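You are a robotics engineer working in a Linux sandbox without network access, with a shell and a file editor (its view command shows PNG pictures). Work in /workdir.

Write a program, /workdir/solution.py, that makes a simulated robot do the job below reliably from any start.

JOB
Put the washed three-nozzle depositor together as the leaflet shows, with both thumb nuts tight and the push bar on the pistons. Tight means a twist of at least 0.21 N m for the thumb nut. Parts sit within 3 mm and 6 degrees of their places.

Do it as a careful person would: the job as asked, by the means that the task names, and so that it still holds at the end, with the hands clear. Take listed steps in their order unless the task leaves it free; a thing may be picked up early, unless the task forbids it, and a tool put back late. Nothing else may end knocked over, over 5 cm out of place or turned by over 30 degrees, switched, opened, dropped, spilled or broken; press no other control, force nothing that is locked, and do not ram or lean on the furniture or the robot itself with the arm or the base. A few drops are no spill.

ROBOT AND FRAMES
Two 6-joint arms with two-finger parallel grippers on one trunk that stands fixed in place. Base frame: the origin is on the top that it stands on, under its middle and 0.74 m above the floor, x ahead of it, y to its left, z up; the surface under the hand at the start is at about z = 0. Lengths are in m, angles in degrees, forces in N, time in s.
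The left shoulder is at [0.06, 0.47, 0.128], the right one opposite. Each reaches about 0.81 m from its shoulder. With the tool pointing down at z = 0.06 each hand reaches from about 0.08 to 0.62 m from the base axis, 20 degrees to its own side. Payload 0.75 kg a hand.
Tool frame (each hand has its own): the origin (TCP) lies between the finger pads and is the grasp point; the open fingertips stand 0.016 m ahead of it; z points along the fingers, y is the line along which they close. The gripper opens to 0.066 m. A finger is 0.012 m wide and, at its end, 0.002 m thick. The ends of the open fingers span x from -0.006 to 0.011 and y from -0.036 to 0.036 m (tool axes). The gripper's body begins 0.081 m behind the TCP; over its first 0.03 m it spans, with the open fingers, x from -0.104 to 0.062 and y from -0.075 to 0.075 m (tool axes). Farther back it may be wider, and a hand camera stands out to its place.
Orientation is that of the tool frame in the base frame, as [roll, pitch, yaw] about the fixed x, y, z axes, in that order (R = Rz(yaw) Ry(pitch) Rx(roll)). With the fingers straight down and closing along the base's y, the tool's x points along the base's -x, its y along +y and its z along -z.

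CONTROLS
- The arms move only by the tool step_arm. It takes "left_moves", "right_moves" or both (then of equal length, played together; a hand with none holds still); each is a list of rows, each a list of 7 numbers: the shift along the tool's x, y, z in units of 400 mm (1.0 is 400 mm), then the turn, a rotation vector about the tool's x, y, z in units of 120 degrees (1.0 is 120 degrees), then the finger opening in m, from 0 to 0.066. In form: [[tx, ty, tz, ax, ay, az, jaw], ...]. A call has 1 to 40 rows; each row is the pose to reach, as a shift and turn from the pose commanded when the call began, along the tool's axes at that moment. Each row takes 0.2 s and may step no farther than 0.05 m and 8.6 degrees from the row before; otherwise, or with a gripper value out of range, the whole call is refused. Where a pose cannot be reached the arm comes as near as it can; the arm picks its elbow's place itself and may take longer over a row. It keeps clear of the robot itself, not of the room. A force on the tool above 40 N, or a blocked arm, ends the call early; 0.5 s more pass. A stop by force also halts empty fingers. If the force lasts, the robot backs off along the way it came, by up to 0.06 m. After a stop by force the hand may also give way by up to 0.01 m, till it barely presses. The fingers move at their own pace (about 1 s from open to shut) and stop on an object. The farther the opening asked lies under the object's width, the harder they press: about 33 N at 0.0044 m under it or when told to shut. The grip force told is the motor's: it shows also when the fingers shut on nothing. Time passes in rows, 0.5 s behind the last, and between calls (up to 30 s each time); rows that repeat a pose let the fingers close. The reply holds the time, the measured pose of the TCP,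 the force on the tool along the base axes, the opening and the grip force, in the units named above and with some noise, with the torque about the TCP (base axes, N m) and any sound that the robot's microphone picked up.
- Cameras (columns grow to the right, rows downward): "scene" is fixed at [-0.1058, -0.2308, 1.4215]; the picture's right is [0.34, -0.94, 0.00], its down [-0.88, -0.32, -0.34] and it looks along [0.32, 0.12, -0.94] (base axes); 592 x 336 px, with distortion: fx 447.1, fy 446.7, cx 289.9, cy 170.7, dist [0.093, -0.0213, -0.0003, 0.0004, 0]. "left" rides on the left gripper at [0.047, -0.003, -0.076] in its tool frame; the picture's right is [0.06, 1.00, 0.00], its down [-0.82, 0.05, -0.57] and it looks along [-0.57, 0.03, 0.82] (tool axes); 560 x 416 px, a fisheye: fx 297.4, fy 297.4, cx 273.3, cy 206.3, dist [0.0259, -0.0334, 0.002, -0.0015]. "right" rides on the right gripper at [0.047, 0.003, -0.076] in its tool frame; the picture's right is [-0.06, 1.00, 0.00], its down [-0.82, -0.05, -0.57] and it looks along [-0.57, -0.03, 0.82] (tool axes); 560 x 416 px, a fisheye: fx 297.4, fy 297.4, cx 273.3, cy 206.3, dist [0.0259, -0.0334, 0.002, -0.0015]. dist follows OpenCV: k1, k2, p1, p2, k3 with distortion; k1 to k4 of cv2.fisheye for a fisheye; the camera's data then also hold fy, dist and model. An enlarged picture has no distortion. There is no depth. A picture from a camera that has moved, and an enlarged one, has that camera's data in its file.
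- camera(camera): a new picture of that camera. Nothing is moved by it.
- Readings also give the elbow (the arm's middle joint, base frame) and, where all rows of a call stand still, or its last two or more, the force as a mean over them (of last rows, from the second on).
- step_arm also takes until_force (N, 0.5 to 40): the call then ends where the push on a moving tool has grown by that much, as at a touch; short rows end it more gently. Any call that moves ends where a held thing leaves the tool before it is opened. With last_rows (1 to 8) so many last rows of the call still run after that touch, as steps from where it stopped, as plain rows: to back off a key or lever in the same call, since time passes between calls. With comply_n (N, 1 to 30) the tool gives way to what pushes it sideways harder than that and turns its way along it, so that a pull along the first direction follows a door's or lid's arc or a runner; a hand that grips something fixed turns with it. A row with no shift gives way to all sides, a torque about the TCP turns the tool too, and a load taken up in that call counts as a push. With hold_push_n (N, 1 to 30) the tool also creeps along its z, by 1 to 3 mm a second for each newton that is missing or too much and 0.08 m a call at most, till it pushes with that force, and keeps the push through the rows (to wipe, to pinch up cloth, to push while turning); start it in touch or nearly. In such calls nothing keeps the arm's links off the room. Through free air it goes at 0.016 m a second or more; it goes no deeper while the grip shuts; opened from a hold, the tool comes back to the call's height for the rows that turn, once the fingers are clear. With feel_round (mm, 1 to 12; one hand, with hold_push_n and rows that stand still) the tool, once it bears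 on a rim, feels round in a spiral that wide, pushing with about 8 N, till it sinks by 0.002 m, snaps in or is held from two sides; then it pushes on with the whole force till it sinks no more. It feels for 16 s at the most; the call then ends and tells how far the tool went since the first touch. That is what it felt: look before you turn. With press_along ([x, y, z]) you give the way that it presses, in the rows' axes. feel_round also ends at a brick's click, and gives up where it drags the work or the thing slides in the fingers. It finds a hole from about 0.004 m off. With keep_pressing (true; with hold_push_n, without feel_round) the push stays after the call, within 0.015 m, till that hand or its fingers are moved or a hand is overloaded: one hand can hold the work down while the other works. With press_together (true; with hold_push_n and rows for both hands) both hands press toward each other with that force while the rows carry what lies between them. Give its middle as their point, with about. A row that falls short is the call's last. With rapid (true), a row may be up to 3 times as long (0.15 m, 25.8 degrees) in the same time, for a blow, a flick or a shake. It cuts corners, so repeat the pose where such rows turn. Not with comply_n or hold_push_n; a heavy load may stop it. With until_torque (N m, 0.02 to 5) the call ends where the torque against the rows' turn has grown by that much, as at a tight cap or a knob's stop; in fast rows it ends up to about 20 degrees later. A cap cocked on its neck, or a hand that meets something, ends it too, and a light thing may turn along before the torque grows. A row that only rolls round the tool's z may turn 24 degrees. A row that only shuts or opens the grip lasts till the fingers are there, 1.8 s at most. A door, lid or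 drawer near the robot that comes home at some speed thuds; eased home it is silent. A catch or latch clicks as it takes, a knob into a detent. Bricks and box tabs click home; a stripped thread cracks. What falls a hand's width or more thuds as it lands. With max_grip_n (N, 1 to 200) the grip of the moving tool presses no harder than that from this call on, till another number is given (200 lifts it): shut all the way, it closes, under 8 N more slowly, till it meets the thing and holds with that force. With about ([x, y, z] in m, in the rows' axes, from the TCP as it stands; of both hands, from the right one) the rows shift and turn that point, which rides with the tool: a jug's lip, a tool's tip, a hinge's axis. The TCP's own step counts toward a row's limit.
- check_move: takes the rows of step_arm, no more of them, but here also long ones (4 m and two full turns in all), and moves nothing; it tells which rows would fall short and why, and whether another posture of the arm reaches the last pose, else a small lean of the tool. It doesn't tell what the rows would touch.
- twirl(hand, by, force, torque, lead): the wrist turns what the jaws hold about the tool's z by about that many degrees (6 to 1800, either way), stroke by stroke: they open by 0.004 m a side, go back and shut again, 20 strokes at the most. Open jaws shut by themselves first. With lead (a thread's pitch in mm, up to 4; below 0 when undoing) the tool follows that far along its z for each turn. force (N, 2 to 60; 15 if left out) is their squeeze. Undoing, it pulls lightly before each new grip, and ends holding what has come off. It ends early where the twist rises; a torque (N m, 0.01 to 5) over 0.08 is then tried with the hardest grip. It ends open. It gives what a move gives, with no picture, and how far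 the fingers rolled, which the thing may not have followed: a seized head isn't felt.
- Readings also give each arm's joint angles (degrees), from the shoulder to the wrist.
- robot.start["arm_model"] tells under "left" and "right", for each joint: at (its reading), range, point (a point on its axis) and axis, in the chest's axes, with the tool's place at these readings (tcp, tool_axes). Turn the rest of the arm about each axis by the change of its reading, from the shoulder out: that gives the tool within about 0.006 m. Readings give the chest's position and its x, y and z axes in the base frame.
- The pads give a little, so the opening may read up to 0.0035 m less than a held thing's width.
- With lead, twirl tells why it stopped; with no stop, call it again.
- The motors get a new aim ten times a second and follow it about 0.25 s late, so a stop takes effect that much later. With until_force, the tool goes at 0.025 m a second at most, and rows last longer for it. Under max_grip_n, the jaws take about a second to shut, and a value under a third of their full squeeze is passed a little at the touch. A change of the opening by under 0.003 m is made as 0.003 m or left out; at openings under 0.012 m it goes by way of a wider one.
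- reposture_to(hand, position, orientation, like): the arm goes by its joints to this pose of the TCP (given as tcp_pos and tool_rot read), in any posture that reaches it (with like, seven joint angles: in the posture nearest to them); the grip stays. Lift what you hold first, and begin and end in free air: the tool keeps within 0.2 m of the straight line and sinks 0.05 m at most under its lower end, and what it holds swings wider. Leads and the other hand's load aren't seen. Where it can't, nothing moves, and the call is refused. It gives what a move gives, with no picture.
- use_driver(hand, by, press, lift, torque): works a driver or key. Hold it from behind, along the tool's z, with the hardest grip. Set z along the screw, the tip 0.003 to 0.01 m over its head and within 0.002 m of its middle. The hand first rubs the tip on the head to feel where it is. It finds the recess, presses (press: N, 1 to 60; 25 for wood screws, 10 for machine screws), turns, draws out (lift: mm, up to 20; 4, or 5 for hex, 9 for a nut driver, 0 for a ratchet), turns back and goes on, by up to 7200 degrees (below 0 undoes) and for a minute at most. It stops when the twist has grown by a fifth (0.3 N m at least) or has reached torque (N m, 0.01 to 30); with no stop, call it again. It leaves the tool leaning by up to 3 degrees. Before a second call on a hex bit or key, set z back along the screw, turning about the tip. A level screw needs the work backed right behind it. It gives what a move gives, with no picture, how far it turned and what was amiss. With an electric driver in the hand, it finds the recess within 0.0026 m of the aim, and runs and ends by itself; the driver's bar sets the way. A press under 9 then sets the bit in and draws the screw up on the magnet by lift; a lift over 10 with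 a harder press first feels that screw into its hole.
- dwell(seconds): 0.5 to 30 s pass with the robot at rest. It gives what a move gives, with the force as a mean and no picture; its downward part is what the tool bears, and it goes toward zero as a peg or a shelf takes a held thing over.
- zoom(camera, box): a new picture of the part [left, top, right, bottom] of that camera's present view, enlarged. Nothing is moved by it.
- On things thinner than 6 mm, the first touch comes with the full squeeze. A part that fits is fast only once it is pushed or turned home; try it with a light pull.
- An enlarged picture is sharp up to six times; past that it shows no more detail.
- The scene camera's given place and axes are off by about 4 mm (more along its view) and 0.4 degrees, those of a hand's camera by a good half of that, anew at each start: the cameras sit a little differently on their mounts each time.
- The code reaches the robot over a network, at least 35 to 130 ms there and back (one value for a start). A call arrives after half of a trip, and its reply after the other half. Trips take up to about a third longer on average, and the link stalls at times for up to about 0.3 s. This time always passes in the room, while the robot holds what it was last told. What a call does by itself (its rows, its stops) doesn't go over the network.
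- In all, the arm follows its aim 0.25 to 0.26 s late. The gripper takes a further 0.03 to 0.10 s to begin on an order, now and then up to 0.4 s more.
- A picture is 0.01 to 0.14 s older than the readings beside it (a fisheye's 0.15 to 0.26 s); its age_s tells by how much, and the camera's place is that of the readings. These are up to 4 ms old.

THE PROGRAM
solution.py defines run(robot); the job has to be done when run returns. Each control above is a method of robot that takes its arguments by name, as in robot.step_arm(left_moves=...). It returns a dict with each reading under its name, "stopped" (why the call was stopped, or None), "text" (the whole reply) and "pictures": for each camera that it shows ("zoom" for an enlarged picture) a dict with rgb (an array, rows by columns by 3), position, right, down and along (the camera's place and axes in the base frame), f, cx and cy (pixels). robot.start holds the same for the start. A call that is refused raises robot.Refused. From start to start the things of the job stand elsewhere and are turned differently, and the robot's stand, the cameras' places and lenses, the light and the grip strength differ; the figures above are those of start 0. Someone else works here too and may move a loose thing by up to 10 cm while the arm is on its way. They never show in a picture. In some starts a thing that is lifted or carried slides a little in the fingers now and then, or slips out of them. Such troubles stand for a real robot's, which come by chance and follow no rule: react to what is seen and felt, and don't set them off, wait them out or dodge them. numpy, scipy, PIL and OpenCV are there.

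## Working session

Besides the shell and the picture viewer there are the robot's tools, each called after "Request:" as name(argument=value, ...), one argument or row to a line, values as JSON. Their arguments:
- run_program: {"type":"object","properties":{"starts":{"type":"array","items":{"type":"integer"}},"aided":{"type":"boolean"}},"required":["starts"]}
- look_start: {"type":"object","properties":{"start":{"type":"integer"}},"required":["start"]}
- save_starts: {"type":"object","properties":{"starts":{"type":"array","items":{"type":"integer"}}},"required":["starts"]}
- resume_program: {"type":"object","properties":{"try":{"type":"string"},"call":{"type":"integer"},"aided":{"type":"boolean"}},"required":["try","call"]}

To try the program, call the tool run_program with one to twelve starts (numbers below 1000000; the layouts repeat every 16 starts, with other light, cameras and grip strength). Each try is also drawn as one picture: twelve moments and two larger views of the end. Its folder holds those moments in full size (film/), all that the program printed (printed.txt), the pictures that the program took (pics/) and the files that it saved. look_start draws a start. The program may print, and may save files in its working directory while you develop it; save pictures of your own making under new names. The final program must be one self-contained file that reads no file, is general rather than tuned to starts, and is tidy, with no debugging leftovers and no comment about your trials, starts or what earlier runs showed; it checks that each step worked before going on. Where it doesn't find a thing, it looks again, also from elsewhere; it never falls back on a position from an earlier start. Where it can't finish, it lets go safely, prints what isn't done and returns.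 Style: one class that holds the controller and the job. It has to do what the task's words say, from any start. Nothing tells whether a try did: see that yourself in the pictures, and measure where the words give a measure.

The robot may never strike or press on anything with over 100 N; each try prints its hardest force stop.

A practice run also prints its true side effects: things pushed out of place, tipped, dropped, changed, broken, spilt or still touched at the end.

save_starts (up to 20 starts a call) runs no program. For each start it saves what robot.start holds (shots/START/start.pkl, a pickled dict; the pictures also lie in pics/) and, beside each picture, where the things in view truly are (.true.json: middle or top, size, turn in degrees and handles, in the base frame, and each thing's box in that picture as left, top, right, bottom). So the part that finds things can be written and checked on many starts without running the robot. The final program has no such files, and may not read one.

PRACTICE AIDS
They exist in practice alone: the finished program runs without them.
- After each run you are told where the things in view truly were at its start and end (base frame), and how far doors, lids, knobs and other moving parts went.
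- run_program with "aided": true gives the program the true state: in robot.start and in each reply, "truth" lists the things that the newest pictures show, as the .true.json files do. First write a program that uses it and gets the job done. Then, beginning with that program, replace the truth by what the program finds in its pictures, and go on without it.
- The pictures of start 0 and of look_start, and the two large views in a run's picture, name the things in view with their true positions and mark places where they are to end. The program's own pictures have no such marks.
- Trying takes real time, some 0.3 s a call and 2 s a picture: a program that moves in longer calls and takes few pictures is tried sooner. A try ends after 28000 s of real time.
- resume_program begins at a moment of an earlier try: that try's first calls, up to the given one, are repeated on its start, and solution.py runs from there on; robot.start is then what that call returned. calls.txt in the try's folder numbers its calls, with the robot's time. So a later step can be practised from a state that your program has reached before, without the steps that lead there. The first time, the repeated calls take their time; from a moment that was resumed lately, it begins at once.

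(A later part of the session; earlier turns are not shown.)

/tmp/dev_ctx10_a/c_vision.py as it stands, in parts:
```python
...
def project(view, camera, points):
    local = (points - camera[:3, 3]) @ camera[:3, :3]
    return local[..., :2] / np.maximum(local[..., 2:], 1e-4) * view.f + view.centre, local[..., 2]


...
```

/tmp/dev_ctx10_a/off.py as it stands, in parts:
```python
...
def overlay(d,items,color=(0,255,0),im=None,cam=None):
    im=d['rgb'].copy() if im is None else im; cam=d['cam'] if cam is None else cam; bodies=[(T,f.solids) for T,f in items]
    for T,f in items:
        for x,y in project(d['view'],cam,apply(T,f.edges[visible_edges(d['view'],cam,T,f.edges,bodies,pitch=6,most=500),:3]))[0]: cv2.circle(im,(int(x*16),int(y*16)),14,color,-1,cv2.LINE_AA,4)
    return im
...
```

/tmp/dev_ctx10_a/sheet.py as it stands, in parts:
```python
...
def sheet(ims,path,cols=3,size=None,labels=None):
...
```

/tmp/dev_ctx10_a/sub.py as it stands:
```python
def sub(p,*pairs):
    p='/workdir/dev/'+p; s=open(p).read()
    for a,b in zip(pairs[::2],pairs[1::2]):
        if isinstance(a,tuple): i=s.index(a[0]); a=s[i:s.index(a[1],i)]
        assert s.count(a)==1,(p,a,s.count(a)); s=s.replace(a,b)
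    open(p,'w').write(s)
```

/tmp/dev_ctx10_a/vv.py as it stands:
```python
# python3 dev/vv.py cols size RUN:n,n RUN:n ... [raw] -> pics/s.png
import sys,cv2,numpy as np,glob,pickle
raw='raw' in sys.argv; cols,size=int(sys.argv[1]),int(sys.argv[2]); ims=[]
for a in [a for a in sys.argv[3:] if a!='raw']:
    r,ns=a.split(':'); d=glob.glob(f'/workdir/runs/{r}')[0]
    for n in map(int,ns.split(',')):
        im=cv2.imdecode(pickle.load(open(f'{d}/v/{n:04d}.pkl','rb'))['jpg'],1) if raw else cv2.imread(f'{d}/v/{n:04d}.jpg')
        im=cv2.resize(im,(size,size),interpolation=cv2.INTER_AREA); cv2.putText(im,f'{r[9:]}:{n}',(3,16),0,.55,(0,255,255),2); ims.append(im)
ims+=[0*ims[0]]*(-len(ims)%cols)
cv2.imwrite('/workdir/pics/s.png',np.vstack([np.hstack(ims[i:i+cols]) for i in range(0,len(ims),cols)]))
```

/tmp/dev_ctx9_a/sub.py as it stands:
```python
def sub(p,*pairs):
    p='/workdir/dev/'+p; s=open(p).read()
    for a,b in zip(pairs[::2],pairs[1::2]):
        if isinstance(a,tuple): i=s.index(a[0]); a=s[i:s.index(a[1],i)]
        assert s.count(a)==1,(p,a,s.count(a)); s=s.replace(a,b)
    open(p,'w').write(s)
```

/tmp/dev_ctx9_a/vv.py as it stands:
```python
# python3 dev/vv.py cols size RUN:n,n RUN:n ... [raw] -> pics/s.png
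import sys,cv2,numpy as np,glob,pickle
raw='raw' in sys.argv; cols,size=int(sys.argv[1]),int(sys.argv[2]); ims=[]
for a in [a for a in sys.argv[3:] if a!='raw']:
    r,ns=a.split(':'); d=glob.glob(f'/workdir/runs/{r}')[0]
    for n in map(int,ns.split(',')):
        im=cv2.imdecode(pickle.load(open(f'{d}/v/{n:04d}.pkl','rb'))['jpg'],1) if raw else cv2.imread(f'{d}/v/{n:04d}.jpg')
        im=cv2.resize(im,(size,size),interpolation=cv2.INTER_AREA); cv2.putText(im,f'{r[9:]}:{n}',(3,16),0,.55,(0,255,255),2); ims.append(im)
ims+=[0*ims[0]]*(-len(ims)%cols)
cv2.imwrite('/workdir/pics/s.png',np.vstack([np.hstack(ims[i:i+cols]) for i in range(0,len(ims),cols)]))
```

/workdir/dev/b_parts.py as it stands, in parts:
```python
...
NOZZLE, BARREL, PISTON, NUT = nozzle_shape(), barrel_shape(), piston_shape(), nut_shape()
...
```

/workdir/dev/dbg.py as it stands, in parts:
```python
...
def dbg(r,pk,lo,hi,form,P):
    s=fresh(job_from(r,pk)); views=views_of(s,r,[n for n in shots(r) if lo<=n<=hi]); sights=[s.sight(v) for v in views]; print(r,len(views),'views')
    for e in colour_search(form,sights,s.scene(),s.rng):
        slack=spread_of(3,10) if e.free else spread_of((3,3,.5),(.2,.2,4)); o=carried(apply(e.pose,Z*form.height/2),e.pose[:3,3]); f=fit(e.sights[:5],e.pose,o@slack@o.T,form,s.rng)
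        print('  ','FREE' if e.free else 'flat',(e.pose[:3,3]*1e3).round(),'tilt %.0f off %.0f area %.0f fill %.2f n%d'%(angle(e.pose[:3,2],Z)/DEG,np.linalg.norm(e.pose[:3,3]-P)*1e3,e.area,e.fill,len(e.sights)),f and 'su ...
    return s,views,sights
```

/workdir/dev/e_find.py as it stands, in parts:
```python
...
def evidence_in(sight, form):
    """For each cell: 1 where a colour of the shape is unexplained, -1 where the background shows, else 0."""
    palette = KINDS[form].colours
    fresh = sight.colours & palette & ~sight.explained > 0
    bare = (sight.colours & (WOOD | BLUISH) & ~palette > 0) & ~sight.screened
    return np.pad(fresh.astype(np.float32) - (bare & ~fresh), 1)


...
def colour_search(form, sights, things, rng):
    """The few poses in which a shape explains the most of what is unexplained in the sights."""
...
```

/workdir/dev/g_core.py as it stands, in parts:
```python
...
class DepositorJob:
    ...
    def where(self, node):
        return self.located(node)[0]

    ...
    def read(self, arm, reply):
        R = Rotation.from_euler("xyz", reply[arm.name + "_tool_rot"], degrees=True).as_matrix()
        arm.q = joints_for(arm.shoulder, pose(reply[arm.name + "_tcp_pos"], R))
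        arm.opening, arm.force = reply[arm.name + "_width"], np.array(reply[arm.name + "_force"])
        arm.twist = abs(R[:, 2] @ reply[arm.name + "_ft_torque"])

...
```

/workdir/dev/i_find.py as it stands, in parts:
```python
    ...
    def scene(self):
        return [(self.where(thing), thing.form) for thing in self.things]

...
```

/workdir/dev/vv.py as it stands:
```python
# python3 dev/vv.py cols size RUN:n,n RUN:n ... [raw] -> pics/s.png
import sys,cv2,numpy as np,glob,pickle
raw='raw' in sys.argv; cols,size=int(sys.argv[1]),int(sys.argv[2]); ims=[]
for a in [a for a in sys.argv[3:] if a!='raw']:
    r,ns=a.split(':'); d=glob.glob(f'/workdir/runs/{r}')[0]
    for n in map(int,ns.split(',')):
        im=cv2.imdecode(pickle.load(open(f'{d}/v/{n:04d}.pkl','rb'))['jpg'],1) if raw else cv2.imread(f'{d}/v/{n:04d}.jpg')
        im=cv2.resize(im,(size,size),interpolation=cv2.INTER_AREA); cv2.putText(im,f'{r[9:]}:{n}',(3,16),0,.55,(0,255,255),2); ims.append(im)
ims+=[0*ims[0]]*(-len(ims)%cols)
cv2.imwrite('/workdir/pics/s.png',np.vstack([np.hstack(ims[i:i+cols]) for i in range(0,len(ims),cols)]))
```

View /workdir/pics/s.png

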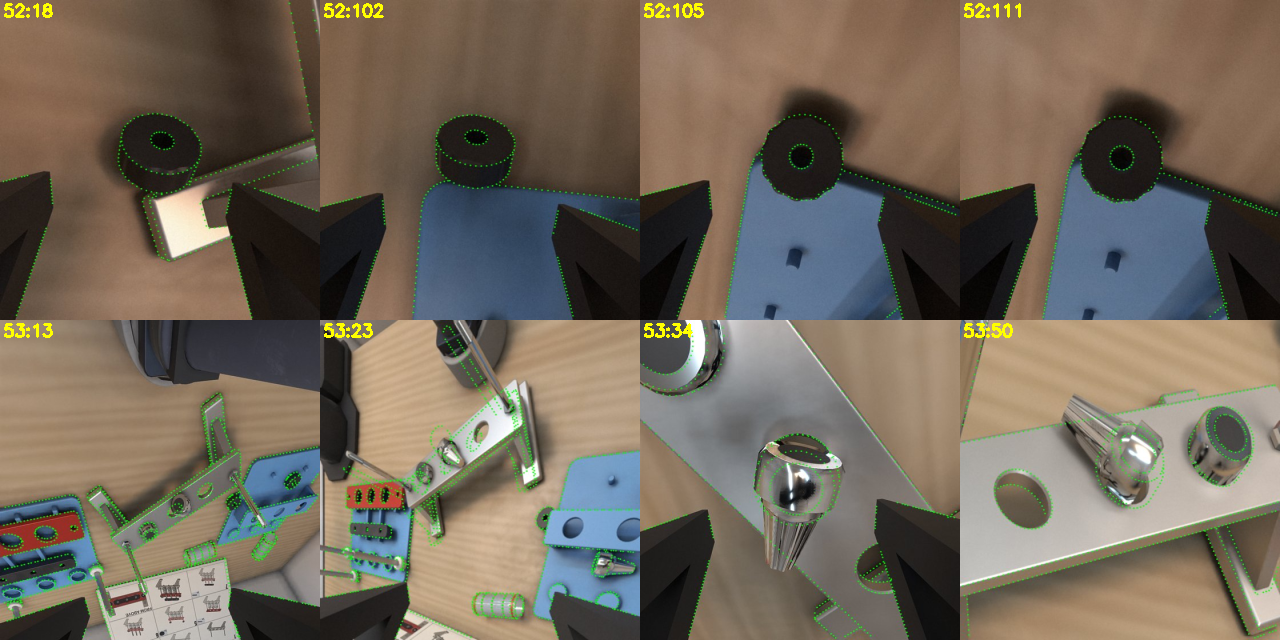

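```bash
cd /workdir && python3 dev/vv.py 3 480 042_start53:115,122,178,181,184,270 raw && cat dev/e_find.py
```

```text
# ---------------------------------------------------------------- searching several views for a shape

WOOD, BLUISH, SCARLET, PINK, BLACK, DUSKY, GREY, GLINT = 1 << np.arange(8, dtype=np.uint8)
CELL = 3
PLAIN = BLACK | DUSKY | GREY | PINK

# For each shape: how many there are, its colours, the tilts that it rests at, the heights in mm that it stands at
# on the table, on a drainer and on the frame, and the least share of its edges and of its colours that must show.
Kind = collections.namedtuple("Kind", "count colours tilts levels support fill")
KINDS = {LEFT_DRAINER: Kind(1, BLUISH, (0,), (0, 0, 0), 0.3, 0.45),
         RIGHT_DRAINER: Kind(1, BLUISH, (0,), (0, 0, 0), 0.3, 0.45),
         LEAFLET: Kind(1, PLAIN | SCARLET, (0,), (0, 0, 0), 0.27, 0.45),
         FRAME: Kind(1, DUSKY | GREY, (0,), (0, 0, 0), 0.27, 0.45),
         PLATE: Kind(1, SCARLET, (0,), (0, 20, 142), 0.35, 0.45),
         BAR: Kind(1, BLACK | DUSKY, (0,), (0, 20, 190), 0.35, 0.45),
         BARREL: Kind(3, PLAIN | SCARLET, (0, 90), (0, BOARD_TOP, DECK), 0.31, 0.3),
         PISTON: Kind(3, PLAIN, (0, 95.5), (0, BOARD_TOP, 76), 0.3, 0.45),
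         NOZZLE: Kind(3, PLAIN | GLINT, (0, 0, 72, 180), (0, 18, 32), 0.42, 0.3),
         NUT: Kind(2, BLACK | DUSKY, (0, 0, 38, 90, 180), (0, BOARD_TOP, 157.5), 0.38, 0.5)}
DRAINERS = LEFT_DRAINER, RIGHT_DRAINER
FURNITURE = DRAINERS + (LEAFLET, FRAME)
PARTS = PLATE, BAR, BARREL, NOZZLE, NUT, PISTON


def colours_of(view):
    """A colour class for each cell of a view, judged against the wood of the table, which is the warmest plain thing.

    Chrome takes the colour of what it mirrors, so a cell with fine light and dark patches also counts as glinting.
    """
    r, g, b = np.log(view.rgb[CELL // 2::CELL, CELL // 2::CELL] + 6).transpose(2, 0, 1)
    warmth, redness = r - b, r + b - 2 * g
    plain = (redness < np.median(redness) + 0.15) & (g > np.median(g) - 0.4)
    wood = plain & (warmth > np.percentile(warmth[plain], 90) - 0.15)
    warmth, redness, light = (layer - np.median(layer[wood]) for layer in (warmth, redness, g))
    blue = np.median(np.r_[warmth[warmth < -0.7], -0.95])
    tests = {BLUISH: (warmth < blue + 0.15) & (light > -1.3), SCARLET: redness > 0.55, BLACK: light < np.where(warmth > -0.1, -1.3, -0.7),
             WOOD: warmth > -0.14, DUSKY: light < -0.25, PINK: redness > 0.13}
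    closed, opened = (cv2.morphologyEx(view.rgb[..., 1] + 6, kind, np.ones((9, 9), np.uint8)) for kind in (cv2.MORPH_CLOSE, cv2.MORPH_OPEN))
    patchy = cv2.morphologyEx(np.log(closed / opened), cv2.MORPH_OPEN, np.ones((5, 5), np.uint8))[CELL // 2::CELL, CELL // 2::CELL]
    return np.select(list(tests.values()), list(tests), GREY).astype(np.uint8) | GLINT * (patchy > 0.04 + 2 * np.median(patchy))


def grown(mask, cells=1):
    return cv2.dilate(mask.astype(np.uint8), np.ones((2 * cells + 1,) * 2, np.uint8)) > 0


def sight_of(view, camera, surroundings):
    """A view with its camera's pose, the colours that each cell may show as it is, and where a thing could hide."""
    colours = colours_of(view)
    ways = rays(view, camera, np.indices(colours.shape)[::-1].transpose(1, 2, 0) * CELL + CELL // 2)
    floor = camera[:3, 3] + ways * camera[2, 3] / np.maximum(-ways[..., 2:], 0.05)
    beyond = ((floor[..., :2] < WORK_LOW) | (floor[..., :2] > WORK_HIGH)).any(axis=-1)
    beyond = grown(beyond | blocked(camera[:3, 3], floor.reshape(-1, 3), surroundings).reshape(colours.shape), 3)
    return Record(view=view, camera=camera, bodies=list(surroundings), colours=colours, ways=ways, floor=floor,
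                  explained=np.where(beyond, np.uint8(255), WOOD), screened=beyond)


def explain(sight, T, form):
    """Note in a sight that a thing stands at T."""
    def covered(solids):
        return blocked(sight.camera[:3, 3], sight.floor.reshape(-1, 3), [(T, solids)]).reshape(sight.colours.shape)

    sight.bodies.append((T, form.solids))
    inside = covered(form.solids)
    sight.explained[grown(covered(form.solids[1:]), 2) | grown(inside, 2) & grown(~inside)] |= GLINT
    if form in DRAINERS:
        sight.explained[grown(inside)] |= BLUISH
        sight.explained[grown(inside) & grown(~inside)] |= GREY | DUSKY
        sight.screened |= covered([part for part in form.solids if part.corners[:, 2].max() > 0.02])
    else:
        sight.explained[grown(covered([solid(part.corners / MM) for part in form.solids]))] |= ~(GLINT * (form is FRAME))
        sight.screened |= inside


def evidence_in(sight, form):
    """For each cell: 1 where a colour of the shape is unexplained, -1 where the background shows, else 0."""
    palette = KINDS[form].colours
    fresh = sight.colours & palette & ~sight.explained > 0
    bare = (sight.colours & (WOOD | BLUISH) & ~palette > 0) & ~sight.screened
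    return np.pad(fresh.astype(np.float32) - (bare & ~fresh), 1)


def isolated(evidence):
    """Evidence for a small thing, which counts the less the more there is round it."""
    return np.where(evidence > 0, 1 - cv2.GaussianBlur(evidence.clip(0), (0, 0), 6), 0.6 * evidence)


@functools.lru_cache
def skin_of(form):
    """Points spread evenly over a shape's surface, and their normals, each as long as its share of the area."""
    points, normals = [], []
    hulls = [ConvexHull(part.corners) for part in form.solids]
    share = sum(hull.area for hull in hulls) / (800 if form in FURNITURE else 240)
    for part, hull in zip(form.solids, hulls):
        a, b, c = hull.points[hull.simplices].transpose(1, 0, 2)
        k = np.searchsorted(np.cumsum(np.linalg.norm(np.cross(b - a, c - a), axis=1) / 2), np.arange(share / 2, hull.area, share))
        s, t = (np.arange(len(k))[:, None] * (0.7549, 0.5698) % 1).T[..., None]
        at = a[k] + np.sqrt(s) * ((b - a)[k] + t * (c - b)[k])
        solid_there = (np.linalg.norm(at[:, None, :2] - part.holes[:, :2], axis=2) > part.holes[:, 2]).all(axis=1)
        points.append(at[solid_there])
        normals.append(hull.equations[k[solid_there], :3] * share)
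    return np.vstack(points).astype(np.float32), np.vstack(normals).astype(np.float32)


def coverage(sight, evidence, form, T):
    """For poses T: the sum of the evidence within the shape's outline, in pixels."""
    (points, normals), view, total = skin_of(form), sight.view, np.zeros(len(T))
    local = (inverse(sight.camera) @ T).astype(np.float32)
    reach = np.linalg.norm(points, axis=1).max() * 1.6
    near = (np.abs(local[:, :2, 3] + local[:, 2:3, 3] * (view.centre - view.size / 2) / view.f)
            < local[:, 2:3, 3] * view.size / 2 / view.f + reach).all(axis=1)
    local = local[near]
    x, y, z = (local[:, :3, :3].reshape(-1, 3) @ points.T + local[:, :3, 3].reshape(-1, 1)).reshape(-1, 3, len(points)).transpose(1, 0, 2)
    scale = np.float32(view.f) / np.maximum(z, 0.03)
    u, v = (np.clip(slope * scale / CELL + np.float32((centre + 0.5) / CELL + 1), 0, len(evidence) - 1).astype(np.int32)
            for slope, centre in zip((x, y), view.centre))
    facing = np.einsum("nij,ni->nj", local[:, :3, :3], local[:, :3, 3]) @ normals.T + (points * normals).sum(axis=1)
    total[near] = (evidence.ravel().take(v * len(evidence) + u) * np.abs(facing) * scale * scale * scale).sum(axis=1) / view.f / 2
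    return total


def lowest(form, R):
    return (R[..., 2, :] @ form.corners.T).min(axis=-1)


def set_down(form, T, free, things):
    """The poses T, but for those that are free, each brought to rest on what stands under it."""
    under = np.zeros(len(T), int)
    for place, support in things:
        if support in DRAINERS + (FRAME,):
            over = T[:, :3, 3] * (1, 1, 0) + Z * (DECK - 4 if support is FRAME else 4) * MM
            on_top = (T[:, 2, 3] - lowest(form, -T[:, :3, :3]) > 0.053) | (support is not FRAME)
            under[on_top & (gaps(over, place, support, 0.01) < 0.007)] = 1 + (support is FRAME)
    level = np.where(T[:, 2, 2] > 0.999, np.take(KINDS[form].levels, under), np.take((0, BOARD_TOP, DECK), under)) * MM
    T[~free, 2, 3] = (level - lowest(form, T[:, :3, :3]))[~free]
    return T


def borne(form, T, things):
    """Whether a shape at T has the table or a thing close enough to rest on."""
    corners = apply(T, form.corners)
    return min([corners[:, 2].min()] + [gaps(corners, *thing, 0.02).min() for thing in things]) < 0.012


def seeds_for(form, sights, evidences, rng, count=6500):
    """Poses that put the shape behind unexplained cells, and which of them are free to tilt, not resting flat."""
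    cells = [np.argwhere(evidence[1:-1, 1:-1] > 0) for evidence in evidences]
    ways = np.vstack([sight.ways[tuple(at.T)] for sight, at in zip(sights, cells)])
    eyes = np.repeat([sight.camera[:3, 3] for sight in sights], [len(at) for at in cells], axis=0)
    k = rng.integers(len(ways), size=count)
    tilts, levels = KINDS[form].tilts, KINDS[form].levels
    free = rng.random(count) < 0.5 * (form not in FURNITURE)
    tilt = np.where(free, np.arccos(rng.uniform(-1, 1, count)), rng.choice(tilts, count) * DEG)
    R = about(Z, rng.uniform(0, 2 * np.pi, count)) @ about(Y, tilt) @ about(Z, free * rng.uniform(0, 2 * np.pi, count))
    ledge = rng.choice((0, 48, DECK, 150), count, p=(0.7, 0.07, 0.13, 0.1))
    level = np.where(tilt > 0, ledge + free * rng.exponential(10, count), rng.choice(levels, count)) * MM - lowest(form, R)
    offset = np.einsum("nij,nj->ni", R, rng.choice(skin_of(form)[0], count))
    hit = eyes[k] + ways[k] * ((level + offset[:, 2] - eyes[k, 2]) / np.minimum(ways[k, 2], -0.05))[:, None]
    return poses(hit - offset, R), free


def distinct(form, T, scores, count, apart):
    """The best few of the poses T, such that some point of the shape lies that far apart in any two."""
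    marks = T[:, None, :3, 3] + np.array([Z * 0, Z * form.height] + [X * 0.1] * (not form.round)) @ np.swapaxes(T[:, :3, :3], 1, 2)
    chosen, scores = [], scores.copy()
    while len(chosen) < count and scores.max() > 0:
        chosen.append(scores.argmax())
        scores[np.linalg.norm(marks - marks[chosen[-1]], axis=2).max(axis=1) < apart] = 0
    return chosen


def colour_search(form, sights, things, rng):
    """The few poses in which a shape explains the most of what is unexplained in the sights."""
    evidences = [evidence_in(sight, form) for sight in sights]
    if max(evidence.max() for evidence in evidences) <= 0:
        return []
    weighed = [isolated(evidence) for evidence in evidences] if form in (NOZZLE, NUT, PISTON) else evidences
    middle = Z * form.height / 2
    size = np.linalg.norm(form.corners - middle, axis=1).max()

    def score(T):
        areas = [sum(coverage(*each, form, T[first:first + 600]) for each in zip(sights, weighed)) for first in range(0, len(T), 600)]
        return np.concatenate(areas) * (T[:, 2, 3] + lowest(form, T[:, :3, :3]) > -3 * MM)

    def best_of_each_stance(count, apart):
        stance = np.where(free, 2, T[:, 2, 2] < 0.999)
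        return [k for each in range(3) for k in distinct(form, T, scores * (stance == each), count, apart * size)]

    T, free = seeds_for(form, sights, evidences, rng)
    scores = score(set_down(form, T, free, things))
    keep = best_of_each_stance(20 if form in FURNITURE else 15, 0.5)
    T, free, scores = T[keep], free[keep], scores[keep]
    for scale in np.geomspace(0.25 * size, 0.02 * size, 12) if keep else ():
        steps = rng.normal(size=(len(T), 30, 6)) * np.where(free[:, None], 1, (1, 1, 0, 0, 0, 1))[:, None] * scale
        steps *= np.linspace(0, 1.5, 30)[:, None] * np.r_[np.ones(3), np.full(3, 1.5 / size)]
        R = Rotation.from_rotvec(steps[..., 3:].reshape(-1, 3)).as_matrix().reshape(len(T), -1, 3, 3) @ T[:, None, :3, :3]
        tries = poses((T[:, :3, 3] + T[:, :3, :3] @ middle)[:, None] + steps[..., :3] - R @ middle, R).reshape(-1, 4, 4)
        scores = score(set_down(form, tries, np.repeat(free, 30), things)).reshape(len(T), -1)
        T, scores = tries[30 * np.arange(len(T)) + scores.argmax(axis=1)], scores.max(axis=1)
    found = []
    for k in best_of_each_stance(8 if form in DRAINERS else 4 if form.round else 5, 0.5 if form is BARREL else 0.25) if keep else ():
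        net, telling, whole = np.array([[coverage(sight, each, form, T[k:k + 1])[0] for each in (evidence, np.abs(evidence), np.pad(1 + 0 * evidence[1:-1, 1:-1], 1))]
                                        for sight, evidence in zip(sights, evidences)]).T
        found.append(Record(form=form, pose=T[k], free=free[k], area=scores[k], fill=net.sum() / (1 + (0.7 * telling + 0.3 * whole).sum()),
                            sights=[sights[i] for i in np.argsort(-net) if net[i] > 0.1 * net.max()]))
    return found


def search(form, sights, things, rng, phantoms=()):
    """Where a shape may stand, likeliest first: found by its colours, then fitted and judged by its edges.

    Phantoms are poses and shapes that a closer look didn't bear out.
    """
    found = []
    for each in colour_search(form, sights, things, rng):
        if len(each.sights) < 2 or not borne(form, each.pose, things) or form is NUT and each.pose[2, 2] < 0.95 and each.fill < 0.55:
            continue
        slack = spread_of(12, 3) if form in DRAINERS else spread_of(3, 10) if each.free else spread_of((3, 3, 0.5), (0.2, 0.2, 4))
        to_origin = carried(apply(each.pose, Z * form.height / 2), each.pose[:3, 3])
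        groups = [[sight] for sight in each.sights[:4]] if form in DRAINERS else [each.sights[:5]]
        own = [sight for sight in groups[0] if sight.view.arm is groups[0][0].view.arm]
        if form in PARTS and 1 < len(own) < len(groups[0]):
            groups.append(own)
        fits = [(fit(group, each.pose, to_origin @ slack @ to_origin.T, form, rng), group) for group in groups]
        needed = KINDS[form].support + 0.5 * max(KINDS[form].fill - each.fill, 0)
        fits = [(result, group) for result, group in fits if result and result.support > needed]
        if fits:
            each.fit, each.sights = max(fits, key=lambda pair: pair[0].count * (pair[0].support - 0.3))
            each.merit = each.fit.support + 0.2 * each.fill - (0.04 if form.round else 0.12) * each.free
            each.merit -= 0.3 * (form is NOZZLE and each.pose[2, 2] < 0.95)
            each.merit -= 0.25 * sum(other is form and np.abs((each.fit.pose - T)[:3, 2:] / (0.25, 0.008)).max() < 1 for T, other in phantoms)
            if form is LEAFLET:
                each.merit *= each.area ** 2
            if form in DRAINERS:
                each.merit = sum(result.count * (result.support - 0.35) for result, _ in fits) / 500
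            found.append(each)
    return sorted(found, key=lambda each: -each.merit)
```

View /workdir/pics/s.png

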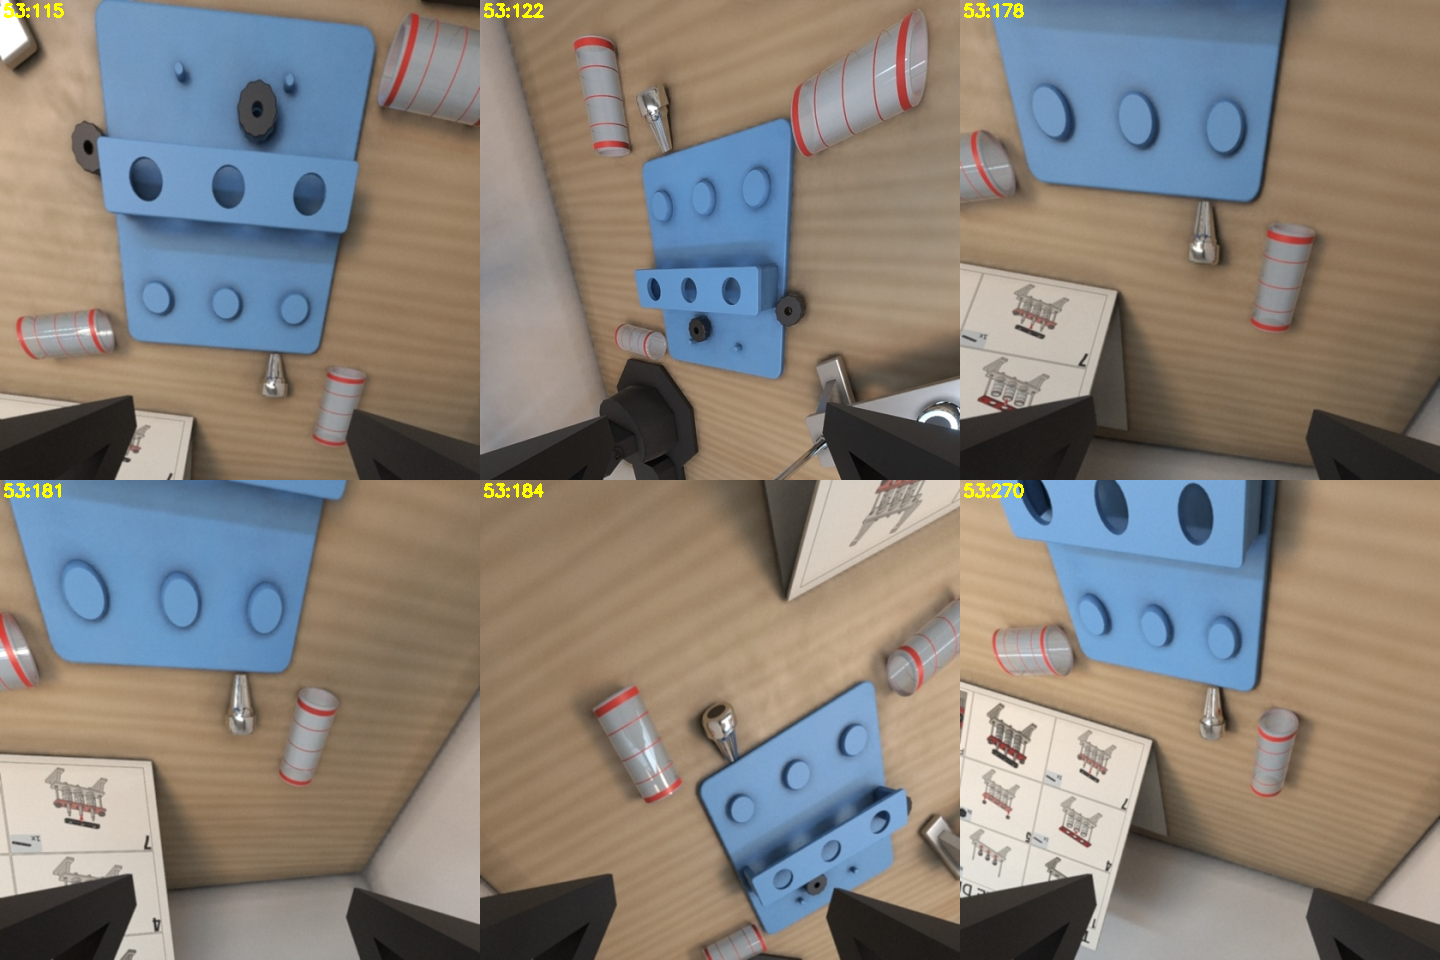

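```bash
cd /workdir && cat dev/dbg.py dev/off.py dev/dropdet.py; cat dev/c_vision.py | sed -n 95,205p
```

```text
exec(open('/workdir/dev/off.py').read())
def dbg(r,pk,lo,hi,form,P):
    s=fresh(job_from(r,pk)); views=views_of(s,r,[n for n in shots(r) if lo<=n<=hi]); sights=[s.sight(v) for v in views]; print(r,len(views),'views')
    for e in colour_search(form,sights,s.scene(),s.rng):
        slack=spread_of(3,10) if e.free else spread_of((3,3,.5),(.2,.2,4)); o=carried(apply(e.pose,Z*form.height/2),e.pose[:3,3]); f=fit(e.sights[:5],e.pose,o@slack@o.T,form,s.rng)
        print('  ','FREE' if e.free else 'flat',(e.pose[:3,3]*1e3).round(),'tilt %.0f off %.0f area %.0f fill %.2f n%d'%(angle(e.pose[:3,2],Z)/DEG,np.linalg.norm(e.pose[:3,3]-P)*1e3,e.area,e.fill,len(e.sights)),f and 'sup %.2f cnt %d off %.0f'%(f.support,f.count,np.linalg.norm(f.pose[:3,3]-P)*1e3))
    return s,views,sights
# exec this: the built solution as a library, with helpers for saved runs
import os,pickle,glob,sys,json
os.chdir('/tmp'); exec(open('/workdir/solution.py').read())
BYNAME={f.name:f for f in SHAPES.values()}
def run_dir(r): return glob.glob(f'/workdir/runs/{r}*')[0]
def recs(r):
    f=open(run_dir(r)+'/rec.pkl','rb'); out=[]
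    try:
        while 1: out.append(pickle.load(f))
    except EOFError: return out
def shot(r,n):
    d=pickle.load(open(f'{run_dir(r)}/v/{n:04d}.pkl','rb')); d['rgb']=cv2.imdecode(d['jpg'],1)[...,::-1].copy()
    d['items']=[(T,BYNAME.get(n) or hand_shape(round(d['opening']/MM))) for T,n in d['items']]; d['view']=view_of(d); return d
def shots(r): return sorted(int(f[-8:-4]) for f in glob.glob(run_dir(r)+'/v/*.pkl'))
def job_at(d,st=0):
    s=DepositorJob(Record(start=pickle.load(open(f'/workdir/shots/{st}/start.pkl','rb'))))
    for T,f in d['items']:
        if f.name!='hand': s.new_thing(f,T,spread_of(1,1))
    s.frame=of(s,FRAME)[0]; arm=getattr(s,d['hand']); arm.errors=d['errors']; arm.q=d['q']; arm.camera.pose=d['mount']; return s,arm
def sheet(ims,cols=3,size=420,name='s'):
    ims=[cv2.resize(np.ascontiguousarray(im[...,::-1]),(size,size),interpolation=cv2.INTER_AREA) for im in ims]; ims+=[0*ims[0]]*(-len(ims)%cols)
    cv2.imwrite(f'/workdir/pics/{name}.png',np.vstack([np.hstack(ims[i:i+cols]) for i in range(0,len(ims),cols)]))
def overlay(d,items,color=(0,255,0),im=None,cam=None):
    im=d['rgb'].copy() if im is None else im; cam=d['cam'] if cam is None else cam; bodies=[(T,f.solids) for T,f in items]
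    for T,f in items:
        for x,y in project(d['view'],cam,apply(T,f.edges[visible_edges(d['view'],cam,T,f.edges,bodies,pitch=6,most=500),:3]))[0]: cv2.circle(im,(int(x*16),int(y*16)),14,color,-1,cv2.LINE_AA,4)
    return im
def job_from(r,pk):
    s=Dev.__new__(Dev); s.shot=None; s.seen_truth={}; s.say=print; s.take=lambda r:None; s.robot=Record(start=None,truth=None); s.load(f'{run_dir(r)}/{pk}.pkl'); return s
def views_of(s,r,ns):
    out=[]
    for n in ns:
        d=shot(r,n); v=d['view']; v.arm=getattr(s,d['hand']); v.q=d['q']; v.opening=d['opening']; v.raw=d['rgb']; v.n=n; v.truth=d['truth']; out.append(v)
    return out
PAL={WOOD:(220,190,140),BLUISH:(60,120,230),SCARLET:(230,0,0),PINK:(255,150,200),BLACK:(0,0,0),DUSKY:(90,90,90),GREY:(220,220,220)}
def colour_im(g):
    c=np.zeros(g.colours.shape+(3,),np.uint8)
    for k,v in PAL.items(): c[g.colours==k]=v
    c[(g.colours&g.explained>0)&(g.colours!=WOOD)]=(120,200,120)
    return cv2.resize(c,g.view.raw.shape[1::-1],interpolation=cv2.INTER_NEAREST)
def fresh(s):
    s.mishaps=[]; s.tried=[]
    for x in s.seats: x.safe=.55*x.entry
    return s
def show(p): print('cost %.2f'%p.cost,p.arm.name,'tilt %.0f'%(p.grip.tilt/DEG),'depth %.0f'%(TIP-p.grip.pinch[2]*1e3),'tool z',p.tool[:3,2],'x',p.tool[:3,0],'seat' if p.seat.on_frame else 'table')
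# python3 dev/dropdet.py RUN starts...: detector on the first three views after each injected drop
exec(open('/workdir/dev/off.py').read())
import re
for st in sys.argv[2:]:
    r=f'{sys.argv[1]}_start{st}'; L=open(run_dir(r)+'/log.txt').read().split('\n'); ns=shots(r)
    for i,l in enumerate(L):
        if ' DROP ' not in l: continue
        n=int(l[1:].split()[0])
        if not os.path.exists(f'{run_dir(r)}/sb{n+1}.pkl'): continue
        m=next(int(x[1:].split()[0]) for x in L[i:] if 'SURVEY' in x)
        s=job_from(r,f'sb{n+1}'); s.rest=lambda *a:None; s.adopt=lambda c:DepositorJob.adopt(s,c)
        arm=next(a for a in s.arms if a.held); form=arm.held.form; s.forget(arm.held); arm.held=None
        views=views_of(s,r,[k for k in ns if k>m][:3]); known=[apply(s.where(t),Z*form.height/2) for t in of(s,form)]
        tr={tuple(t['centre']):t['tilt'] for v in views for t in v.truth if SHAPES.get(t['name']) is form and all(np.linalg.norm(k-t['centre'])>.02 for k in known)}
        old=list(s.things); s.study(views); new=[t for t in s.things if t not in old and t.form is form]
        c,tilt=list(tr.items())[-1] if tr else ((9,9,9),None)
        if new: T=s.where(new[0]); res='found off %.0f tilt %.0f'%(np.linalg.norm(apply(T,Z*form.height/2)-c)*1e3,angle(T[:3,2],Z)/DEG)
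        else: p=s.lead(views,[]); res='MISS lead '+('none' if p is None else 'off %.0f'%(np.linalg.norm(p-c)*1e3))
        print(st,n,form.name,np.round(np.array(c)*1e3).astype(int) if tr else 'unseen',tilt,res,flush=True)
    """How well edges of the picture lie at the pixels (..., n, 2) and across the normals."""
    fields = direction_fields(view, blur)
    rows, columns = fields.shape[1:3]
    u = np.clip(pixels[..., 0] * 0.5 + 1.25, 0, columns - 1).astype(np.int32)
    v = np.clip(pixels[..., 1] * 0.5 + 1.25, 0, rows - 1).astype(np.int32)
    found = fields.reshape(-1, 2).view(np.complex64)[:, 0].take((np.where(ink > BLUE, ANY, ink) * rows + v) * columns + u)
    nx, ny = normal[..., 0].astype(np.float32), normal[..., 1].astype(np.float32)
    return found.real * (nx * nx - ny * ny) + found.imag * (2 * nx * ny)


def edge_profiles(view, at, normal, ink, reach):
    """Strength of an edge of the right ink at each step along the normals, and its exact place where it peaks."""
    steps = np.arange(-reach - 2, reach + 3, dtype=np.float32)
    line = at[:, None] + normal[:, None] * steps[:, None]
    along = normal[:, None, ::-1] * [1, -1]
    colour = sum(cv2.remap(view.rgb, (line + k * along).astype(np.float32), None, cv2.INTER_LINEAR,
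                           borderMode=cv2.BORDER_REPLICATE) for k in (-1.5, 0, 1.5)) / 3
    change = (colour[:, 2:] - colour[:, :-2]) / 2
    strength = np.where((ink == ANY)[:, None], np.sqrt((change ** 2).mean(axis=2)),
                        -np.einsum("nsc,nc->ns", change, INKS[ink]))
    before, here, after = strength[:, :-2], strength[:, 1:-1], strength[:, 2:]
    peak = (here > before) & (here >= after) & (here > 1.2)
    place = steps[2:-2] + np.where(peak, 0.5 * (before - after) / np.minimum(before - 2 * here + after, -1e-6), 0)
    return np.where(peak, here ** 2 / (here ** 2 + 16), 0), place



def pixel_rates(view, camera, origin, points):
    """How the pixels of points move (n, 2, 6) with a step of the body that carries them."""
    local = (points - camera[:3, 3]) @ camera[:3, :3]
    slope = local[:, :2] / local[:, 2:]
    shift = (camera[:3, :2].T - slope[:, :, None] * camera[:3, 2]) * (view.f / local[:, 2, None, None])
    return np.concatenate([shift, np.cross((points - origin)[:, None], shift)], axis=2)


def root_of(covariance):
    values, vectors = np.linalg.eigh(covariance)
    return vectors * np.sqrt(values.clip(1e-14))


def searched(shown, T, root, rng):
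    """The likeliest pose round T, as a step in units of the root of its covariance."""
    layers, across = [], []
    for view, camera, rows in shown:
        points, at, normal = edge_normals(view, camera, T, rows)
        rates = (pixel_rates(view, camera, T[:3, 3], points) @ root).astype(np.float32)
        layers.append((view, at.astype(np.float32), rates.reshape(-1, 6).T, normal, rows[:, 15].astype(np.int32)))
        across.extend(np.einsum("na,nak->nk", normal, rates))
    stiffness = np.transpose(across) @ across / len(across)
    spread = np.sqrt(np.trace(stiffness))
    if spread < 1.2:
        return np.zeros(6)
    tries = rng.normal(size=(int(np.clip(spread * 150, 500, 5000)), 6)) * 1.2
    for blur in [blur for blur in (10, 10, 5, 5) if blur < 0.8 * spread] + [2.5, 2.5]:
        score = sum(edge_agreement(view, at + (tries.astype(np.float32) @ rates).reshape(len(tries), -1, 2), normal, ink, blur).sum(axis=1)
                    for view, at, rates, normal, ink in layers) / len(across) - 0.004 * (tries ** 2).sum(axis=1)
        best = tries[np.argsort(-score)[:int(6 * blur)]]
        scatter = root_of(np.linalg.inv(stiffness / (0.4 * blur) ** 2 + 4 * np.eye(6)))
        children = np.repeat(best, 24, axis=0)
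        tries = np.vstack([best, children + rng.normal(size=children.shape) @ scatter.T])
    return best[0]


def edge_misses(view, camera, rows, T, rough, reach, sigma):
    """For edge rows of a shape at T: how sure the nearest edge of the picture is, how far off, and how that steps."""
    points, at, normal = edge_normals(view, camera, T, rows)
    rough = rough * view.f / np.median(project(view, camera, points)[1])
    sigma = np.hypot(sigma, rough)
    strength, place = edge_profiles(view, at, normal, rows[:, 15].astype(int), reach + int(2 * rough))
    weights = strength * np.exp(-0.5 * (place / sigma) ** 2)
    rates = np.einsum("na,nak->nk", normal, pixel_rates(view, camera, T[:3, 3], points))
    return np.column_stack([weights.max(axis=1), place[np.arange(len(rows)), weights.argmax(axis=1)] / sigma, rates / sigma])


def fit(sights, guess, covariance, form, rng):
    """The pose of a shape in one or more sights, from a guess of that covariance; None if too little of it shows."""
    def edges_shown(T, most):
        picked = [visible_edges(each.view, each.camera, T, form.edges, each.bodies + [(T, form.solids)], most=most) for each in sights]
        return [(each.view, each.camera, form.edges[index]) for each, index in zip(sights, picked) if len(index) >= 10]

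    shown = edges_shown(guess, 140 / np.sqrt(len(sights)))
    if not shown:
        return None
    root = root_of(covariance)
    step = searched(shown, guess, root, rng)
    for reach, sigma, anew in ((6, 3.0, True), (4, 2.0, False), (3, 1.2, True), (3, 1.0, False), (3, 0.9, False)):
        T = nudged(guess, root @ step)
        shown = edges_shown(T, 400) if anew else shown
        if not shown:
            return None
        misses = np.vstack([edge_misses(*each, T, form.rough, reach, sigma) for each in shown])
        weight, miss, rates = misses[:, 0], misses[:, 1], misses[:, 2:]
        information, pull = (rates.T * weight / 2) @ rates, (rates.T * weight / 2) @ miss
        step = step + np.linalg.solve(root.T @ information @ root + np.eye(6), root.T @ pull - step)
    return Record(pose=nudged(guess, root @ step), seen_at=T, information=information, pull=pull, support=weight.mean(), count=len(weight))


def camera_pose(picture):
    u, _, vt = np.linalg.svd(np.column_stack([picture["right"], picture["down"], picture["along"]]))
    return pose(picture["position"], u @ vt)


def zoom_box(lens, middle, half):
    """A strip of a fisheye picture whose enlargement, a square as wide as the strip, is that window of slopes."""
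    ends = np.array([middle - (half, 0), middle + (half, 0)])
    radius = np.maximum(np.linalg.norm(ends, axis=1, keepdims=True), 1e-6)
    pixels = ends / radius * np.arctan(radius) * lens["f"] + (lens["cx"], lens["cy"])
    height, width = lens["rgb"].shape[:2]
    row = np.clip(pixels[:, 1].mean(), 12, height - 12)
    left = np.clip(pixels[0, 0], 0, width - 100)
    return [int(left), int(row - 12), int(np.clip(pixels[1, 0], left + 100, width)), int(row + 12)]
```

```bash
cd /workdir && cat > /tmp/t.py <<'E'
exec(open('/workdir/dev/dbg.py').read())
P=np.array([402.5,360,6])*1e-3
s,views,sights=dbg('042_start53','sb252',176,185,NOZZLE,P)
ims=[]
es=colour_search(NOZZLE,sights,s.scene(),s.rng)
e=max(es,key=lambda e:e.area*e.fill)
for v,g in zip(views,sights):
    d=dict(rgb=v.raw,view=v,cam=g.camera)
    im=overlay(d,[(e.pose,NOZZLE)]+[(s.where(t),t.form) for t in s.things])
    u,w=project(v,g.camera,P[None])[0][0].astype(int); 
    ims.append(im[max(w-80,0):w+80,max(u-80,0):u+80])
for v,g in zip(views,sights):
    u,w=project(v,g.camera,P[None])[0][0].astype(int); ev=cv2.resize((evidence_in(g,NOZZLE)[1:-1,1:-1]*100+100).astype(np.uint8),(560,560),interpolation=0)
    ims.append(np.dstack([ev]*3)[max(w-80,0):w+80,max(u-80,0):u+80])
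sheet(ims,3,400)
E
python3 /tmp/t.py
```

```text
042_start53 3 views
   flat [427. 359.   0.] tilt 0 off 26 area 3799 fill 0.73 n3 sup 0.28 cnt 203 off 27
   flat [669. 310.   0.] tilt 0 off 271 area 246 fill 0.12 n2 sup 0.10 cnt 71 off 273
   flat [669. 281.   0.] tilt 0 off 278 area 221 fill 0.09 n1 sup 0.09 cnt 38 off 278
   flat [669. 298.   0.] tilt 0 off 273 area 220 fill 0.09 n1 sup 0.11 cnt 38 off 274
   flat [416. 356.  44.] tilt 180 off 40 area 4528 fill 0.83 n3 sup 0.28 cnt 95 off 41
   flat [426. 357.  44.] tilt 180 off 45 area 4301 fill 0.93 n3 sup 0.34 cnt 101 off 49
   flat [448. 346.   5.] tilt 72 off 48 area 3287 fill 0.78 n3 sup 0.32 cnt 188 off 42
   flat [449. 358.   5.] tilt 72 off 46 area 3224 fill 0.78 n3 sup 0.28 cnt 176 off 44
   FREE [423. 361.  56.] tilt 165 off 54 area 4474 fill 0.90 n3 sup 0.37 cnt 106 off 53
   FREE [419. 360.  49.] tilt 153 off 45 area 4404 fill 0.88 n3 sup 0.38 cnt 101 off 45
   FREE [418. 365.  53.] tilt 154 off 50 area 4364 fill 0.86 n3 sup 0.32 cnt 107 off 46
   FREE [418. 366.  47.] tilt 147 off 44 area 4357 fill 0.88 n3 sup 0.36 cnt 97 off 48
```

View /workdir/pics/s.png

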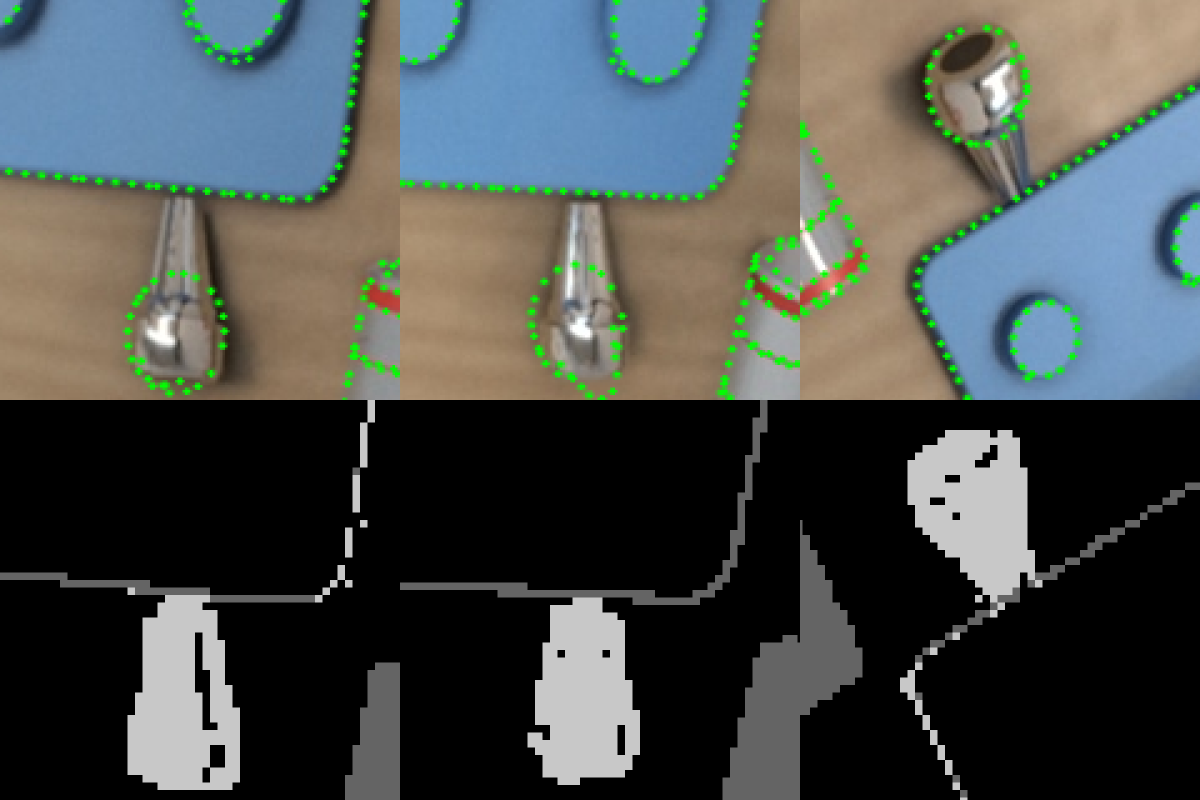

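```bash
cd /workdir && cp -r dev /tmp/dev_ctx11_a && python3 - <<'E'
exec(open('dev/sub.py').read())
sub('e_find.py',"""    under = np.zeros(len(T), int)
""","""    under, middles = np.zeros(len(T), int), T[:, :3, 3] + T[:, :3, 2] * form.height / 2
""","over = T[:, :3, 3] * (1, 1, 0) + Z","over = middles * (1, 1, 0) + Z")
E
./build.sh r; cat > /tmp/t.py <<'E'
exec(open('/workdir/dev/dbg.py').read())
P=np.array([402.5,360,6])*1e-3
for lo,hi in ((176,185),(268,277),(113,123)):
    s,views,sights=dbg('042_start53','sb252',lo,hi,NOZZLE,P)
E
python3 /tmp/t.py | grep -v "off 2[0-9][0-9]"
```

```text
042_start53 3 views
   flat [427. 359.   0.] tilt 0 off 26 area 3799 fill 0.73 n3 sup 0.28 cnt 203 off 27
   flat [416. 356.  44.] tilt 180 off 40 area 4528 fill 0.83 n3 sup 0.28 cnt 95 off 41
   flat [426. 357.  44.] tilt 180 off 45 area 4301 fill 0.93 n3 sup 0.34 cnt 101 off 49
   flat [448. 346.   5.] tilt 72 off 48 area 3287 fill 0.78 n3 sup 0.32 cnt 188 off 42
   flat [449. 358.   5.] tilt 72 off 46 area 3224 fill 0.78 n3 sup 0.28 cnt 176 off 44
   FREE [423. 361.  56.] tilt 165 off 54 area 4474 fill 0.90 n3 sup 0.37 cnt 106 off 53
   FREE [419. 360.  49.] tilt 153 off 45 area 4404 fill 0.88 n3 sup 0.38 cnt 101 off 45
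   FREE [418. 365.  53.] tilt 154 off 50 area 4364 fill 0.86 n3 sup 0.32 cnt 107 off 46
   FREE [418. 366.  47.] tilt 147 off 44 area 4357 fill 0.88 n3 sup 0.36 cnt 97 off 48
042_start53 3 views
   flat [420. 351.   0.] tilt 0 off 21 area 2962 fill 0.62 n3 sup 0.22 cnt 177 off 17
   flat [274. 396.  18.] tilt 0 off 134 area 754 fill 0.15 n1 sup 0.16 cnt 107 off 128
   flat [424. 356.  44.] tilt 180 off 44 area 3791 fill 0.87 n3 sup 0.31 cnt 95 off 46
   flat [449. 375.   5.] tilt 72 off 49 area 3022 fill 0.79 n3 sup 0.29 cnt 166 off 51
   flat [405. 354.   5.] tilt 72 off 6 area 2958 fill 0.88 n3 sup 0.52 cnt 126 off 6
   flat [448. 368.   5.] tilt 72 off 46 area 2932 fill 0.74 n3 sup 0.25 cnt 165 off 43
   FREE [417. 352.  48.] tilt 148 off 45 area 3967 fill 0.86 n3 sup 0.35 cnt 90 off 40
   FREE [422. 355.  48.] tilt 174 off 46 area 3768 fill 0.87 n3 sup 0.33 cnt 96 off 45
   FREE [411. 351.  54.] tilt 152 off 50 area 3711 fill 0.81 n3 sup 0.26 cnt 92 off 51
   FREE [409. 348.  38.] tilt 129 off 35 area 3690 fill 0.84 n3 sup 0.36 cnt 98 off 31
042_start53 3 views
   flat [426. 351.   0.] tilt 0 off 26 area 1915 fill 0.47 n3 sup 0.27 cnt 167 off 24
   flat [191.  24.   0.] tilt 0 off 397 area 249 fill 0.17 n2 None
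   flat [210.  59.  32.] tilt 0 off 358 area 231 fill -0.03 n1 sup 0.08 cnt 71 off 350
   flat [166. 110.  32.] tilt 0 off 345 area 167 fill 0.14 n1 None
   flat [434. 355.  44.] tilt 180 off 50 area 3246 fill 0.84 n3 sup 0.35 cnt 89 off 49
   flat [451. 376.   5.] tilt 72 off 51 area 2880 fill 0.81 n3 sup 0.30 cnt 158 off 48
   flat [443. 381.   5.] tilt 72 off 46 area 2837 fill 0.82 n3 sup 0.37 cnt 157 off 47
   flat [447. 330.   5.] tilt 72 off 54 area 2329 fill 0.73 n3 sup 0.24 cnt 131 off 54
   FREE [426. 341.  46.] tilt 154 off 50 area 3457 fill 0.86 n3 sup 0.30 cnt 86 off 49
   FREE [425. 354.  45.] tilt 165 off 46 area 3435 fill 0.87 n3 sup 0.33 cnt 80 off 45
   FREE [416. 343.  40.] tilt 136 off 40 area 3393 fill 0.84 n3 sup 0.31 cnt 84 off 43
   FREE [417. 341.  44.] tilt 145 off 45 area 3335 fill 0.83 n3 sup 0.26 cnt 81 off 48
```

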